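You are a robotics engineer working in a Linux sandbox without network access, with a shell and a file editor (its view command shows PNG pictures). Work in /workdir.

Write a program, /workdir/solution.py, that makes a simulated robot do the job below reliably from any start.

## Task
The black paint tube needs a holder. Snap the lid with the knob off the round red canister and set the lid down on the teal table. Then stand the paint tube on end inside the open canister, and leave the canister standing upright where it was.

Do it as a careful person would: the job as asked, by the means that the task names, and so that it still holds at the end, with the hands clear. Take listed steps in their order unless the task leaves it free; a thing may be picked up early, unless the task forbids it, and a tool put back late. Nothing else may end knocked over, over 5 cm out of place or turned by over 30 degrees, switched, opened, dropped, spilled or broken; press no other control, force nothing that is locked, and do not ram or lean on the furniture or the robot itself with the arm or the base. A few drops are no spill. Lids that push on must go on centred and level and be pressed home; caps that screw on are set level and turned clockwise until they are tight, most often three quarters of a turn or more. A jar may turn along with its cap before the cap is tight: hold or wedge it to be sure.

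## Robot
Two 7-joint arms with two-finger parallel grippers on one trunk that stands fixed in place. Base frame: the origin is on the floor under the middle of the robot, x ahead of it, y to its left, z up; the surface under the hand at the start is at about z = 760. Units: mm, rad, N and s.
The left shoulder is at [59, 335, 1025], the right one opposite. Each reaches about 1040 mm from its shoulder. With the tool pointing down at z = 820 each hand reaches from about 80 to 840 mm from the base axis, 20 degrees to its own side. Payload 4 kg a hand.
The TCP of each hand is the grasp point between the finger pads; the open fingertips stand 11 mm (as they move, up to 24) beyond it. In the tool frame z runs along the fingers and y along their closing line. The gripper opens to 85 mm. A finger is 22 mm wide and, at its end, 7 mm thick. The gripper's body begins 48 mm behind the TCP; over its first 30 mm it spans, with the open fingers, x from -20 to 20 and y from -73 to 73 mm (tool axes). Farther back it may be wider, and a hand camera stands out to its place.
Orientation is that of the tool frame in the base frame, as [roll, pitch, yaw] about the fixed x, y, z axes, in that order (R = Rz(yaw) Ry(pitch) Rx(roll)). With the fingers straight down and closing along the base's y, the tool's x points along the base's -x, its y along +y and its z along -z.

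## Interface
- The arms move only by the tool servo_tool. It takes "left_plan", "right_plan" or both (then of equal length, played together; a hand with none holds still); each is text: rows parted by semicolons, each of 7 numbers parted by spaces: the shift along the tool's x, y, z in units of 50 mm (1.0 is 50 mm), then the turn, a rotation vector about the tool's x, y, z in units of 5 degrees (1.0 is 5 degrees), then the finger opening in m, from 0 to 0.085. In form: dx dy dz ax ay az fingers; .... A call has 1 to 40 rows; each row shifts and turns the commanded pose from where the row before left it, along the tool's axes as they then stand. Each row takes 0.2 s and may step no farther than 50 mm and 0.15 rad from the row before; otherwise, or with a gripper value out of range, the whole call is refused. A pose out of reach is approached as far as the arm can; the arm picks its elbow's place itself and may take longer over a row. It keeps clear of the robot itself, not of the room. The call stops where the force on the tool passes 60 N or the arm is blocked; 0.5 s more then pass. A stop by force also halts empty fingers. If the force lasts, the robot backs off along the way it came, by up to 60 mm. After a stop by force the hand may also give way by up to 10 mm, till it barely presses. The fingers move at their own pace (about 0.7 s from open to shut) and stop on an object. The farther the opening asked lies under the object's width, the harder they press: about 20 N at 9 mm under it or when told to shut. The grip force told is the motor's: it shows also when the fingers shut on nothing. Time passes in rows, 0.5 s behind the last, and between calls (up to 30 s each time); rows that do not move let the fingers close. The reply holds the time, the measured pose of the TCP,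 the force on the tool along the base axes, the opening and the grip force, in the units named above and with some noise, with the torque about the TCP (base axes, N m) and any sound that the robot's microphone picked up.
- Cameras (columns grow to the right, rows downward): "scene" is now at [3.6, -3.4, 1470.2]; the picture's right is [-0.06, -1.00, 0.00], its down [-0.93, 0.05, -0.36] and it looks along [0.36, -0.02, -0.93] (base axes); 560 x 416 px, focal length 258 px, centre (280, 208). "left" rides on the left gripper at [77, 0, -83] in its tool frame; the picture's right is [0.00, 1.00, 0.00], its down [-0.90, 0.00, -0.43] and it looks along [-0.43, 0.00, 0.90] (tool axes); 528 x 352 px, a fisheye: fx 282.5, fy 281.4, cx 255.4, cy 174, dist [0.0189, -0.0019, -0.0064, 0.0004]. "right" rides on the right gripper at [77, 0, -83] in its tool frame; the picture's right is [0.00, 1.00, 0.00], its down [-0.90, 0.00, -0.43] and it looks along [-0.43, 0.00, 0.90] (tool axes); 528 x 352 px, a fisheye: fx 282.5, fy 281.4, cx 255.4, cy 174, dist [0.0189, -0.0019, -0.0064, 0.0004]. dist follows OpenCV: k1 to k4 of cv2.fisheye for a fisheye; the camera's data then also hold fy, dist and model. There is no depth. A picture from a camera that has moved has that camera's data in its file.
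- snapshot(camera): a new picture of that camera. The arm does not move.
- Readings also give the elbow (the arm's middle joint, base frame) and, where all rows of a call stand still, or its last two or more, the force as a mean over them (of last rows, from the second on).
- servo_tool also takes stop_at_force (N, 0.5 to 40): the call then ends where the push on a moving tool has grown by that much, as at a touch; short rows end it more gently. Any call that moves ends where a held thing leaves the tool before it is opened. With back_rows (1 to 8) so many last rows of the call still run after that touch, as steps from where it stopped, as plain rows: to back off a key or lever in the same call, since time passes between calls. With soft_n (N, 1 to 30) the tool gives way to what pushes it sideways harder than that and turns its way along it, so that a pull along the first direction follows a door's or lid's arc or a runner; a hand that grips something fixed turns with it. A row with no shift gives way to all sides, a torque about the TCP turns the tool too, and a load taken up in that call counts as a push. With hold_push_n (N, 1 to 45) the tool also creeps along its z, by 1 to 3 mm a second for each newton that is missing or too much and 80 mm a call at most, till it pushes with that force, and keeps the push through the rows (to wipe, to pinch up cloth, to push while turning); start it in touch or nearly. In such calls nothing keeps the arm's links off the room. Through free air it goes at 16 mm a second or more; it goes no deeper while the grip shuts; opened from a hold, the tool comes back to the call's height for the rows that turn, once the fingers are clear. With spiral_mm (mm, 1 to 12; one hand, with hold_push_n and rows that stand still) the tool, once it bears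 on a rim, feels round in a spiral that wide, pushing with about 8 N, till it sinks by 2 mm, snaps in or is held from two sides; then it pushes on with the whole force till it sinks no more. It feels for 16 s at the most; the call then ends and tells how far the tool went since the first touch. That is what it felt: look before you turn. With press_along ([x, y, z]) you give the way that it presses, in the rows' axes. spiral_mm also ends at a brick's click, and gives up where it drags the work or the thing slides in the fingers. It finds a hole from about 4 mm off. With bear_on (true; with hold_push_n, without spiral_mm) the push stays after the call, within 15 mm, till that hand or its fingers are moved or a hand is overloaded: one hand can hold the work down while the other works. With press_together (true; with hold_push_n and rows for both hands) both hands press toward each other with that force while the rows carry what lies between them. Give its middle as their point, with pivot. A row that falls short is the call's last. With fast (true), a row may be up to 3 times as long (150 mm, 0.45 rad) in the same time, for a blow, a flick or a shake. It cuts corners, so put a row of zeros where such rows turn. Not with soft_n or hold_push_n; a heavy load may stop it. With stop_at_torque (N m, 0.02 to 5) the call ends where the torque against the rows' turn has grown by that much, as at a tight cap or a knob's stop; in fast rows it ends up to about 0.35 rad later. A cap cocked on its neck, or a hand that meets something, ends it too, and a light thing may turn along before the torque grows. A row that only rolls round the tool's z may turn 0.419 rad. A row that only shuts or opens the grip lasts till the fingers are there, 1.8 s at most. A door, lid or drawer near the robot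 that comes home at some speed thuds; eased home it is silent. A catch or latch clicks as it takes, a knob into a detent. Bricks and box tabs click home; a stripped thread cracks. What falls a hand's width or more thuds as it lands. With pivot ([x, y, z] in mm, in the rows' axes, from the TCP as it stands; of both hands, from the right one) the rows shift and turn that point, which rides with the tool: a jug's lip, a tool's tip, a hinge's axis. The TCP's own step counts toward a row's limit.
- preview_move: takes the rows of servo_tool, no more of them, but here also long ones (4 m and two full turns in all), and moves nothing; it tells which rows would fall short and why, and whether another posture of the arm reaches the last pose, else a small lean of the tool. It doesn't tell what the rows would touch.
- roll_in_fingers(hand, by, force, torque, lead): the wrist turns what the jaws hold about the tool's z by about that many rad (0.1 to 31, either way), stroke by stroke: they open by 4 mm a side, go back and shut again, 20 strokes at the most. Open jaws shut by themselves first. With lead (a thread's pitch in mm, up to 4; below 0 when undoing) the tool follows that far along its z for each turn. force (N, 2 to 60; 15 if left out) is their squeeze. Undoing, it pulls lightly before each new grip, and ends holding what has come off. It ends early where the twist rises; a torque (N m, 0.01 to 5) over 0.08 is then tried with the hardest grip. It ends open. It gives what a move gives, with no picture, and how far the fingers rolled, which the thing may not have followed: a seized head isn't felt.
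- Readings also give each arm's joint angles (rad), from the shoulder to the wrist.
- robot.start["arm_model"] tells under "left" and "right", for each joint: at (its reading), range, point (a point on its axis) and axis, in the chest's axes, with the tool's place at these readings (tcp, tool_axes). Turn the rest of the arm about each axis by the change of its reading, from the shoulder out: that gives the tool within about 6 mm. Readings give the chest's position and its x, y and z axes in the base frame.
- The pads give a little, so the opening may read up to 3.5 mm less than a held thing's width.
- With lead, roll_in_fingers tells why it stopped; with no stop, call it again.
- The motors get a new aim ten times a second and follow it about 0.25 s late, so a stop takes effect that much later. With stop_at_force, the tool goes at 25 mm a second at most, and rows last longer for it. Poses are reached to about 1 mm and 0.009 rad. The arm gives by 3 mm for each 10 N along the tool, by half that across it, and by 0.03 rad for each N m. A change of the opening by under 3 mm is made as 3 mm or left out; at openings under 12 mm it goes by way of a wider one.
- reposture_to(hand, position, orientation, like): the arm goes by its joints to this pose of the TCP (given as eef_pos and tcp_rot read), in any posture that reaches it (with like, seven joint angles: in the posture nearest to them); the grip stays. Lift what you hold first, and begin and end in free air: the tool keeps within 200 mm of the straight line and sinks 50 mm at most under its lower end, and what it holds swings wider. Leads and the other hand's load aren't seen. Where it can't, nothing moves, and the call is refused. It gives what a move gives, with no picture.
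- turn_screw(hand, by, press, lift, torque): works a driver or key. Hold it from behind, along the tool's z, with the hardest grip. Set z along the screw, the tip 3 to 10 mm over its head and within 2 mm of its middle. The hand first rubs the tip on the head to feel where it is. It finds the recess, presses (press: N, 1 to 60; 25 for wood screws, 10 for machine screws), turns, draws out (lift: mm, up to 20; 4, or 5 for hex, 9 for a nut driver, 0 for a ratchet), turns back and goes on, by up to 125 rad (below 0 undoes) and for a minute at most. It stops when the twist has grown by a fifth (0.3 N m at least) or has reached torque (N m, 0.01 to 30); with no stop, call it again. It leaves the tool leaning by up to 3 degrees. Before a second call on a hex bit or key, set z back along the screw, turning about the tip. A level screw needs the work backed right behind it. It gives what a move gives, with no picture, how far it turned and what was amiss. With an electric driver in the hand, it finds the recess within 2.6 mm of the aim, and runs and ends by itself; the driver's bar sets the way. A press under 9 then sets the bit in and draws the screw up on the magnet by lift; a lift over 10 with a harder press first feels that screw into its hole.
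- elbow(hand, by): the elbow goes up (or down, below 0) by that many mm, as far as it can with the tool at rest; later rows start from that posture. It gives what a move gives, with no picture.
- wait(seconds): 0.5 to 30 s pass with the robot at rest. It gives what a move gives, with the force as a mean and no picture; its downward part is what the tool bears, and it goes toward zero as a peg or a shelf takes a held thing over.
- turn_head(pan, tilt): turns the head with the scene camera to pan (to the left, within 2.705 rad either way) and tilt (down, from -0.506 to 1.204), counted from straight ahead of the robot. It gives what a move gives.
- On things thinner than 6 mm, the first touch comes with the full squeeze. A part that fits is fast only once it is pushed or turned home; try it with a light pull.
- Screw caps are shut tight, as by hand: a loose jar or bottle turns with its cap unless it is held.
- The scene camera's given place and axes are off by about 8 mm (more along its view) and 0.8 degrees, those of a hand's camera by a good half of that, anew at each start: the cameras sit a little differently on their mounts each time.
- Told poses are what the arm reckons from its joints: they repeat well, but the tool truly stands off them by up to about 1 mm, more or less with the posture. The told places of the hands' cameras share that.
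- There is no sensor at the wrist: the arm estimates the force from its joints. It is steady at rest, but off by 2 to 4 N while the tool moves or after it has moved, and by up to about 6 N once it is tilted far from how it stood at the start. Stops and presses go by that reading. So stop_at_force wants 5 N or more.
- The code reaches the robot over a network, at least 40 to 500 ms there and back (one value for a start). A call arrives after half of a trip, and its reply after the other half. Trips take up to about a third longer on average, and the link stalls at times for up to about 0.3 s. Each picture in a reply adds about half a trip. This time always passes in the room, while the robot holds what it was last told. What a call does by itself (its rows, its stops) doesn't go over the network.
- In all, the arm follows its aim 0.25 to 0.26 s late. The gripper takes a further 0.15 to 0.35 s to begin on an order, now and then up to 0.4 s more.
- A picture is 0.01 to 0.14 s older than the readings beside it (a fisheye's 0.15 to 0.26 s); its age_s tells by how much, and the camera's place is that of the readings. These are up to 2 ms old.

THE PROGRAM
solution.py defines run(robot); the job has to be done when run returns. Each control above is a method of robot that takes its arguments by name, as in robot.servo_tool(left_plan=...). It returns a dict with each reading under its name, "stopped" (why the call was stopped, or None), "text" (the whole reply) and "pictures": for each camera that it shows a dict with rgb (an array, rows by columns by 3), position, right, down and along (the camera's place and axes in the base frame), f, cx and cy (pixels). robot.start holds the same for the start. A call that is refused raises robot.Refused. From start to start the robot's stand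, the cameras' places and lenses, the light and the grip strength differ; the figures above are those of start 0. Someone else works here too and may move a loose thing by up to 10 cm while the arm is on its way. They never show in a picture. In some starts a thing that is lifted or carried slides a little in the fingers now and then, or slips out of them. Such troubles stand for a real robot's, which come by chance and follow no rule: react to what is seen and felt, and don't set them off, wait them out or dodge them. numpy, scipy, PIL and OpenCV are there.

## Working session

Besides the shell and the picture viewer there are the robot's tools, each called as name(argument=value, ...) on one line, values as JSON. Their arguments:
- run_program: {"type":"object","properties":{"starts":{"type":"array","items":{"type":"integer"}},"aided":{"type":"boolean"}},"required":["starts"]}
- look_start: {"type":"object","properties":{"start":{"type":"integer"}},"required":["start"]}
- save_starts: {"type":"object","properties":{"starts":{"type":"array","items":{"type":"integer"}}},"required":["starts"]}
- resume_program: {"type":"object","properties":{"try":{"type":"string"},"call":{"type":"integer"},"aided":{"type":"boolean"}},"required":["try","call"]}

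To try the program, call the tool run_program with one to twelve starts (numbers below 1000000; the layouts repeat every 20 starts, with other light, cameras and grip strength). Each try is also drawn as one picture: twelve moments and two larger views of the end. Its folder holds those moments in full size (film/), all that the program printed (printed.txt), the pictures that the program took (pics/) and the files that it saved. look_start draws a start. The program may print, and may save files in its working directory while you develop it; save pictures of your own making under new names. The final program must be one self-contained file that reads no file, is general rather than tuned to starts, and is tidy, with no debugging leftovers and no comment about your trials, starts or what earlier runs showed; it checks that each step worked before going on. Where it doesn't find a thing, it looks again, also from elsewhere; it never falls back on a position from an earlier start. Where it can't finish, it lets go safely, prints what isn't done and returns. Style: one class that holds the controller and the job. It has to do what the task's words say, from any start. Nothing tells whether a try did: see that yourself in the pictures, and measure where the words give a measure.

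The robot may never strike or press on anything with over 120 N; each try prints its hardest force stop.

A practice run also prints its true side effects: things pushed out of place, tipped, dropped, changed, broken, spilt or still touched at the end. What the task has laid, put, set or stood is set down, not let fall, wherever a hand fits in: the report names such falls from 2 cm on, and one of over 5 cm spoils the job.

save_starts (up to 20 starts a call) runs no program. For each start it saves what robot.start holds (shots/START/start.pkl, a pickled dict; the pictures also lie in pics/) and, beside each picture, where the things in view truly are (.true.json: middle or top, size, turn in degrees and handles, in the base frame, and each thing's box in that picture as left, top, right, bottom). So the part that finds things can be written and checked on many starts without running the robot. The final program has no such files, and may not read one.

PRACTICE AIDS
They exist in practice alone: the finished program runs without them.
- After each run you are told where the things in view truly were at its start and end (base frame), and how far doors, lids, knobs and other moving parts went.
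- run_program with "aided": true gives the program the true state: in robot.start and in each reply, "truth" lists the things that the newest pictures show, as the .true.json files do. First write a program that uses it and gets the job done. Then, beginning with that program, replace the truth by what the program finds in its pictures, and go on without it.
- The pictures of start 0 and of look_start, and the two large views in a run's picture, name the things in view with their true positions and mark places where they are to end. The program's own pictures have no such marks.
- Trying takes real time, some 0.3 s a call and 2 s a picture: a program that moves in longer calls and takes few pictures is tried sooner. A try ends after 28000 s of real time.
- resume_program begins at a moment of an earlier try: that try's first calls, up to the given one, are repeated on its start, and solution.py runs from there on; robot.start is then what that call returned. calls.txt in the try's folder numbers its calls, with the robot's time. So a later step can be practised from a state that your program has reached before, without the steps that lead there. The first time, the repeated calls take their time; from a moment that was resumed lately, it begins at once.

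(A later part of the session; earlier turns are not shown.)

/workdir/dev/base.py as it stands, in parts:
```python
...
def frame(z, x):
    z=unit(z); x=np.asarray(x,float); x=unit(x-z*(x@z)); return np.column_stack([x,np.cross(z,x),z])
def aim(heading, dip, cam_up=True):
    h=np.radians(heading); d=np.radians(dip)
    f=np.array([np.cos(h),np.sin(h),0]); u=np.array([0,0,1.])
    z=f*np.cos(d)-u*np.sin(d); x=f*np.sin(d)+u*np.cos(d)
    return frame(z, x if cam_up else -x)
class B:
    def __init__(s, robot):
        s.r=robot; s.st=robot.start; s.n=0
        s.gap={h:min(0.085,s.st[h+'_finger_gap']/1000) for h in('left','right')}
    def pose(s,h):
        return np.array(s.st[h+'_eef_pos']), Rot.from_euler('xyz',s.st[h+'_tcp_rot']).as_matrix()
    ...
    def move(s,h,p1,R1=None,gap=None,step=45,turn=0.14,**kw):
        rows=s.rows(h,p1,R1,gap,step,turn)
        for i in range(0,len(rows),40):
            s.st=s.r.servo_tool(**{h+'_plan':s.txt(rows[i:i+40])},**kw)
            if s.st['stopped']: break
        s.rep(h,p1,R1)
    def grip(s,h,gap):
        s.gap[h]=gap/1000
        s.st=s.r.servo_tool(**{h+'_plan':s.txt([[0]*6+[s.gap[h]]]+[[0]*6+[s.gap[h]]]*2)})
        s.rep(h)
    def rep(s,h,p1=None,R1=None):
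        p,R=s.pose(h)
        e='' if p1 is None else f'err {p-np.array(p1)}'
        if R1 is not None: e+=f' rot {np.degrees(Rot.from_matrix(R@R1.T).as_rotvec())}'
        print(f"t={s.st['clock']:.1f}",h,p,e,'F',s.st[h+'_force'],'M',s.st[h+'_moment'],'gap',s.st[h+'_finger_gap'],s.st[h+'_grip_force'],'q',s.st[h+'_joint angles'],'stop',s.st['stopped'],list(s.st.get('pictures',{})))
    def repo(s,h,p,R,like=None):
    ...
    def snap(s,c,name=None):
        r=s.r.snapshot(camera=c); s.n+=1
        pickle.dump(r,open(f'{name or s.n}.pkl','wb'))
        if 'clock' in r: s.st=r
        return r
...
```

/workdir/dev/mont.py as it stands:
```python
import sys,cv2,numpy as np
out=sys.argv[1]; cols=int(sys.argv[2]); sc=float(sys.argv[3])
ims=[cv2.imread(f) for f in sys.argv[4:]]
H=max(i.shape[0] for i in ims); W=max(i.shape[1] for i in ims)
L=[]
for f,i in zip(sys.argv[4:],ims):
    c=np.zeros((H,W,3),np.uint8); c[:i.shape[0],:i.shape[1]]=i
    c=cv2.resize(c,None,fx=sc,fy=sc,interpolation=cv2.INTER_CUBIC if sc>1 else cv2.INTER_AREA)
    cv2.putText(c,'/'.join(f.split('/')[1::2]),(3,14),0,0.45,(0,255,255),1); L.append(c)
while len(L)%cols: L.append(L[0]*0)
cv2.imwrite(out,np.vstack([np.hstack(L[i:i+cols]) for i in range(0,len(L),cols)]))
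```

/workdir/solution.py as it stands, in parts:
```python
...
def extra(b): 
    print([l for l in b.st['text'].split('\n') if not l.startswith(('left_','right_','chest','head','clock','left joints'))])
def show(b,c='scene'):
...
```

```bash
cd /workdir; grep -v '^\[\]' runs/006_start0/printed.txt | sed -e 's/M \[[^]]*\]//' -e "s/('canister', \[370.0, 5.*840.0\]), //" | cut -c1-210 | head -42;  python3 dev/mont.py v/a.png 4 0.8 $(ls runs/006_start0/pics/*.png | tail -n +4)
```

```text
t=1.2 right [ 479.2 -330.3 1100.6] err [-0.8 -0.3  0.6] F [-0.6, -0.2, 1.1]  gap 85.2 0.0 q [-0.761, 0.522, -1.295, 1.363, 0.501, 1.613, 2.674] stop None []
t=3.2 left [369.5  60.6 959.3] err [-0.5  0.6 -0.7] rot [-0.02  0.   -0.21] F [-0.4, 0.4, 0.5]  gap 40.4 0.0 q [0.058, 0.506, -0.967, 1.73, 0.454, 1.148, 1.984] stop None []
t=4.5 left [370.5  59.7 878.8] err [ 0.5 -0.3  0.8] rot [-0.02  0.   -0.21] F [-1.1, 1.0, 0.1]  gap 40.4 0.1 q [0.134, 0.618, -0.867, 1.855, 0.579, 0.942, 1.878] stop None []
t=6.4 left [370.4  59.5 879. ]  F [-0.9, -0.1, 1.1]  gap 21.2 19.4 q [0.136, 0.618, -0.866, 1.854, 0.578, 0.942, 1.871] stop None []
t=7.9 left [370.2  60.  909.8] err [ 0.2  0.  -0.2] rot [ 0.09 -0.   -0.21] F [-1.5, 1.6, -1.2]  gap 20.4 19.6 q [0.103, 0.572, -0.911, 1.812, 0.527, 1.021, 1.922] stop None []
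['heard: pop']
[('lid', [370.0, 60.0, 879.0], 0, 90.0, [857.0, 901.0]), ('paint tube', [329.0, -190.0, 775.0], 1, 160.0, [758.0, 793.0])]
t=9.7 left [520.1 110.5 909.2] err [ 0.1  0.5 -0.8] rot [ 0.03  0.11 -0.21] F [-0.4, 0.6, -0.1]  gap 20.4 19.9 q [-0.028, 0.761, -0.853, 1.464, 0.593, 1.189, 2.232] stop None []
[('lid', [520.0, 110.0, 878.0], 0, 90.0, [856.0, 900.0]), ('paint tube', [329.0, -190.0, 775.0], 1, 160.0, [758.0, 793.0])]
t=11.1 left [519.8 109.  823.3] err [-0.2 -1.   1.3] rot [-0.38 -0.12  0.26] F [-1.3, 0.6, -1.1]  gap 20.4 19.2 q [0.003, 0.867, -0.775, 1.571, 0.686, 0.988, 2.149] stop None []
[('lid', [519.0, 109.0, 792.0], 0, 90.0, [770.0, 814.0]), ('paint tube', [329.0, -190.0, 775.0], 1, 160.0, [758.0, 793.0])]
t=13.8 left [520.1 109.4 812.9] err [ 0.1 -0.6  6.9] rot [ 0.09 -0.11  0.38] F [-1.2, 0.6, 0.1]  gap 20.4 19.3 q [0.014, 0.881, -0.759, 1.574, 0.7, 0.974, 2.136] stop stopped in row 8 (left hand): the force on 
["stopped in row 8 (left hand): the force on the tool changed by as much as was asked; the commanded pose now lies on the row's line, as far along as the tool got"]
[('lid', [520.0, 109.0, 782.0], 0, 90.0, [760.0, 804.0]), ('paint tube', [329.0, -190.0, 775.0], 1, 160.0, [758.0, 793.0])]
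t=15.8 left [520.1 109.4 812.8]  F [-1.2, 0.9, -0.1]  gap 40.0 0.1 q [0.014, 0.883, -0.761, 1.574, 0.702, 0.976, 2.143] stop None []
t=17.4 left [519.6 110.4 951. ] err [-0.4  0.4  1. ] rot [-0.03 -0.11 -0.21] F [0.0, -0.3, -1.7]  gap 40.4 0.1 q [-0.033, 0.71, -0.874, 1.403, 0.552, 1.281, 2.265] stop None []
[('lid', [520.0, 109.0, 782.0], 0, 90.0, [760.0, 804.0]), ('paint tube', [329.0, -190.0, 775.0], 1, 160.0, [758.0, 793.0])]
t=20.1 left [ 320.3 -180.   915.7] err [ 2.11 -1.21 -1.63] rot [ 0.26 -0.17  0.55] F [0.3, 1.3, 0.5]  gap 60.5 0.1 q [0.745, 0.857, -0.768, 1.189, 0.578, 1.312, 1.656] stop None []
[('lid', [520.0, 109.0, 782.0], 0, 90.0, [760.0, 804.0]), ('paint tube', [329.0, -190.0, 775.0], 1, 160.0, [758.0, 793.0])]
t=22.1 left [ 297.9 -178.8  868.1] err [-0.29 -0.01  0.77] rot [ 0.03  0.13 -0.38] F [0.8, 1.0, 0.2]  gap 60.5 0.0 q [0.953, 0.723, -0.595, 1.677, 1.054, 0.897, 1.395] stop None []
[('lid', [520.0, 109.0, 782.0], 0, 90.0, [760.0, 804.0]), ('paint tube', [329.0, -190.0, 775.0], 1, 160.0, [758.0, 793.0])]
t=23.5 left [ 298.2 -179.6  802.5] err [ 0.01 -0.81  0.17] rot [-0.15  0.14  0.23] F [-1.5, 0.1, -0.4]  gap 60.5 0.1 q [1.007, 0.826, -0.508, 1.719, 1.182, 0.791, 1.232] stop None []
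[('lid', [520.0, 109.0, 782.0], 0, 90.0, [760.0, 804.0]), ('paint tube', [329.0, -190.0, 775.0], 1, 160.0, [758.0, 793.0])]
t=25.1 left [ 298.4 -177.9  786.5] err [ 0.21  0.89 -0.83] rot [-0.   -0.1   0.04] F [-1.4, 1.9, -0.3]  gap 60.1 0.0 q [1.023, 0.85, -0.482, 1.733, 1.225, 0.764, 1.187] stop None []
[('lid', [520.0, 109.0, 782.0], 0, 90.0, [760.0, 804.0]), ('paint tube', [329.0, -190.0, 775.0], 1, 160.0, [758.0, 793.0])]
t=27.1 left [ 298.5 -178.2  787.1]  F [-1.5, 1.9, -0.3]  gap 35.6 20.0 q [1.023, 0.848, -0.482, 1.735, 1.225, 0.763, 1.187] stop None []
[('lid', [520.0, 109.0, 782.0], 0, 90.0, [760.0, 804.0]), ('paint tube', [329.0, -190.0, 775.0], 1, 160.0, [758.0, 793.0])]
t=28.9 left [ 297.8 -178.5  817.3] err [-0.39  0.29 -0.03] rot [-0.07  0.05 -0.01] F [-0.6, 1.4, -2.0]  gap 35.6 19.4 q [0.997, 0.798, -0.524, 1.717, 1.155, 0.81, 1.265] stop None []
[('lid', [520.0, 109.0, 782.0], 0, 90.0, [760.0, 804.0]), ('paint tube', [329.0, -190.0, 806.0], 1, 160.0, [788.0, 823.0])]
t=30.7 left [ 358.1 -119.6  967.8] err [-0.09 -0.81  0.47] rot [-0.03  0.15 -0.07] F [-0.1, 0.6, -1.1]  gap 35.6 19.2 q [0.684, 0.52, -0.71, 1.672, 0.862, 0.962, 1.728] stop None []
[('lid', [520.0, 109.0, 782.0], 0, 90.0, [760.0, 804.0]), ('paint tube', [389.0, -131.0, 956.0], 1, 160.0, [939.0, 973.0])]
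t=35.1 left [370.   11.4 977. ] err [0.   0.07 0.72] rot [ 0.03 -0.38  0.34] F [-2.7, -1.2, -0.3]  gap 35.6 20.3 q [-0.714, 1.059, -1.396, 2.257, -0.333, 0.124, 1.653] stop None []
[('lid', [520.0, 109.0, 782.0], 0, 90.0, [760.0, 804.0]), ('paint tube', [370.0, -1.0, 944.0], 89, -119.0, [874.0, 1014.0])]
[('lid', [520.0, 109.0, 782.0], 0, 90.0, [760.0, 804.0]), ('paint tube', [370.0, -1.0, 944.0], 89, -119.0, [874.0, 1014.0])]
t=36.9 left [370.2  71.7 966.1] err [ 0.2   0.37 -0.18] rot [ 0.03  0.09 -0.08] F [-2.9, -1.2, -0.5]  gap 35.6 19.7 q [-0.894, 1.08, -1.368, 2.26, -0.262, 0.291, 1.688] stop None []
[('lid', [520.0, 109.0, 782.0], 0, 90.0, [760.0, 804.0]), ('paint tube', [370.0, 60.0, 933.0], 89, -83.0, [863.0, 1003.0])]
[('lid', [520.0, 109.0, 782.0], 0, 90.0, [760.0, 804.0]), ('paint tube', [370.0, 60.0, 933.0], 89, -83.0, [863.0, 1003.0])]
t=38.7 left [369.3  70.5 875.8] err [-0.7  -0.83 -0.48] rot [ 0.2   0.04 -0.21] F [-2.2, -1.6, 0.6]  gap 35.6 19.5 q [-0.819, 1.3, -1.185, 2.29, -0.122, 0.134, 1.799] stop None []
[('lid', [520.0, 109.0, 782.0], 0, 90.0, [760.0, 804.0]), ('paint tube', [369.0, 59.0, 843.0], 89, -86.0, [773.0, 912.0])]
t=41.3 left [369.8  71.6 866.9] err [-0.2   0.27  8.62] rot [ 0.08 -0.04  0.01] F [-2.1, -1.0, 1.0]  gap 35.6 19.2 q [-0.819, 1.325, -1.166, 2.286, -0.103, 0.126, 1.81] stop stopped in row 8 (left hand): the fo
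["stopped in row 8 (left hand): the force on the tool changed by as much as was asked; the commanded pose now lies on the row's line, as far along as the tool got"]
[('lid', [520.0, 109.0, 782.0], 0, 90.0, [760.0, 804.0]), ('paint tube', [370.0, 60.0, 834.0], 89, -91.0, [764.0, 903.0])]
```

View /workdir/v/a.png

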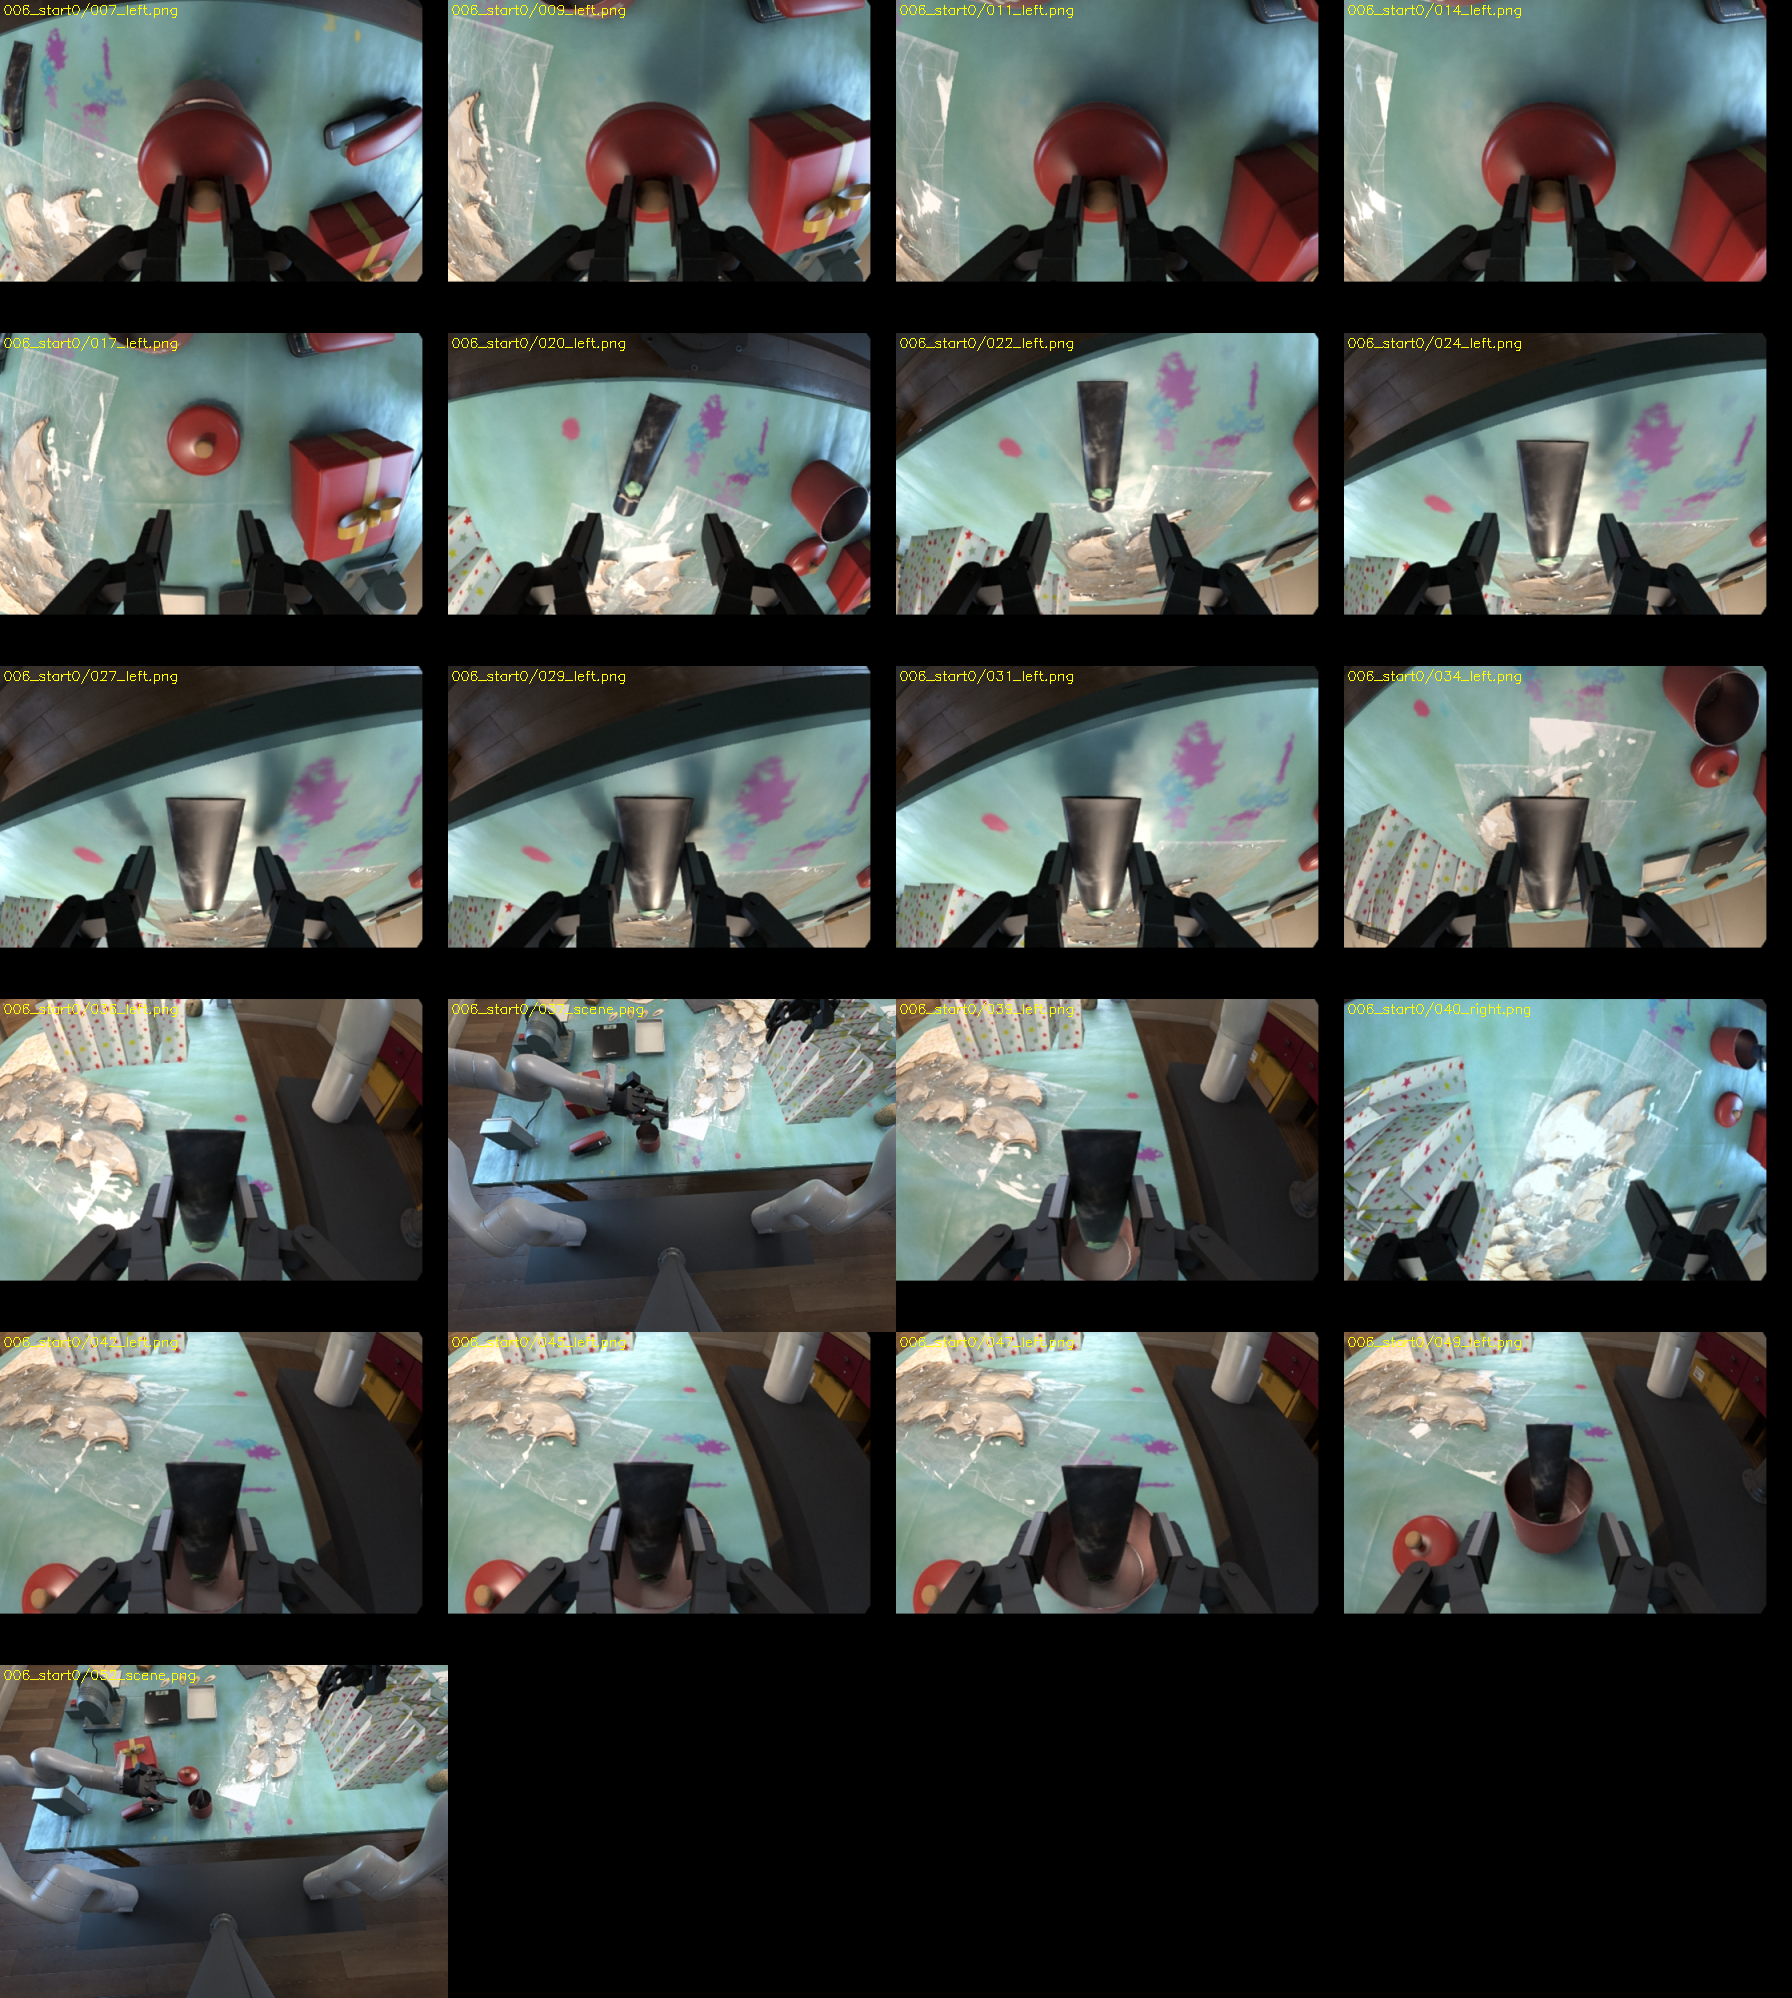

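```bash
cd /workdir; cat > dev/e5.py <<'EOF'
class A(B):
    known={}
    def rep(s,h,p1=None,R1=None):
        p,R=s.pose(h)
        ex=[l[:110] for l in s.st['text'].split('\n') if not l.startswith(('left_','right_','chest','head','clock','left joints','right joints'))]
        print(f"t={s.st['clock']:.1f}",h,p,'gap',s.st[h+'_finger_gap'],s.st[h+'_grip_force'],'q',np.array(s.st[h+'_joint angles']),'elb',np.round(s.st[h+'_elbow']),ex or '')
    def show(s,c='left'):
        s.snap(c)
        for t in s.st['truth']:
            if t['name'] in('canister','lid','paint tube','stapler','gift box'):
                v=np.array(t['centre']+[t['tilt'],t['yaw']]); o=s.known.get(t['name'])
                if o is None or np.abs(o-v).max()>1.5:
                    print('     ',t['name'],v); s.known[t['name']]=v
    def at(s,n): return s.known[n][:3].copy()
def run(robot):
    b=A(robot); b.known={}
    b.show('scene')
    K=frame([0,0,-1],[-1,0,0])
    b.move('right',[480,-330,1100])
    for z in (1000,930):
        c=b.at('lid'); b.move('left',[c[0],c[1],z],K,gap=50); b.show()
    c=b.at('lid')
    b.move('left',[c[0],c[1],878],K); b.show()
    b.grip('left',0)
    b.move('left',[c[0],c[1],910],K,step=8); b.show()
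    s=c+[150,50,0]
    b.move('left',[s[0],s[1],910],K); b.show()
    b.move('left',[s[0],s[1],830],K); b.show()
    b.move('left',[s[0],s[1],806],K,step=3,stop_at_force=6)
    b.grip('left',40)
    b.move('left',[s[0],s[1],950],K); b.show()
    phi=65
    def plan():
        t=b.at('paint tube'); h=b.known['paint tube'][4]-180
        h=(h+180)%360-180
        cap=np.array([np.cos(np.radians(h)),np.sin(np.radians(h)),0])
        P=aim(h,phi,cam_up=False)
        g=t+cap*(69.5-97); g[2]=776
        return g-P[:,2]*12.5,P
    tcp,P=plan()
    b.move('left',tcp+[20,0,150],K,gap=60); b.show()
    tcp,P=plan()
    b.move('left',tcp+[0,0,80],P); b.show()
    tcp,P=plan()
    b.move('left',tcp+[0,0,40],P); b.show()
    b.move('left',tcp,P,stop_at_force=8); b.show()
    b.grip('left',0)
    b.move('left',tcp+[0,0,30],P,step=10); b.show()
    b.move('left',tcp+[60,60,180],P); b.show()
    Q=aim(-90,90-phi); c=b.at('canister')
    top=np.array([c[0],c[1],764+97])-Q[:,2]*12.5
    b.move('left',top+[0,-60,110],Q); b.show()
    c=b.at('canister'); top=np.array([c[0],c[1],764+97])-Q[:,2]*12.5
    b.move('left',top+[0,0,100],Q); b.show()
    b.move('left',top+[0,0,20],Q); b.show()
    b.move('left',top+[0,0,-8],Q,step=2,stop_at_force=5); b.show()
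    b.grip('left',60)
    p,R=b.pose('left')
    b.move('left',p-Q[:,2]*80,Q); b.show()
EOF
cat dev/base.py dev/e5.py > solution.py
```

```text
(no output)
```

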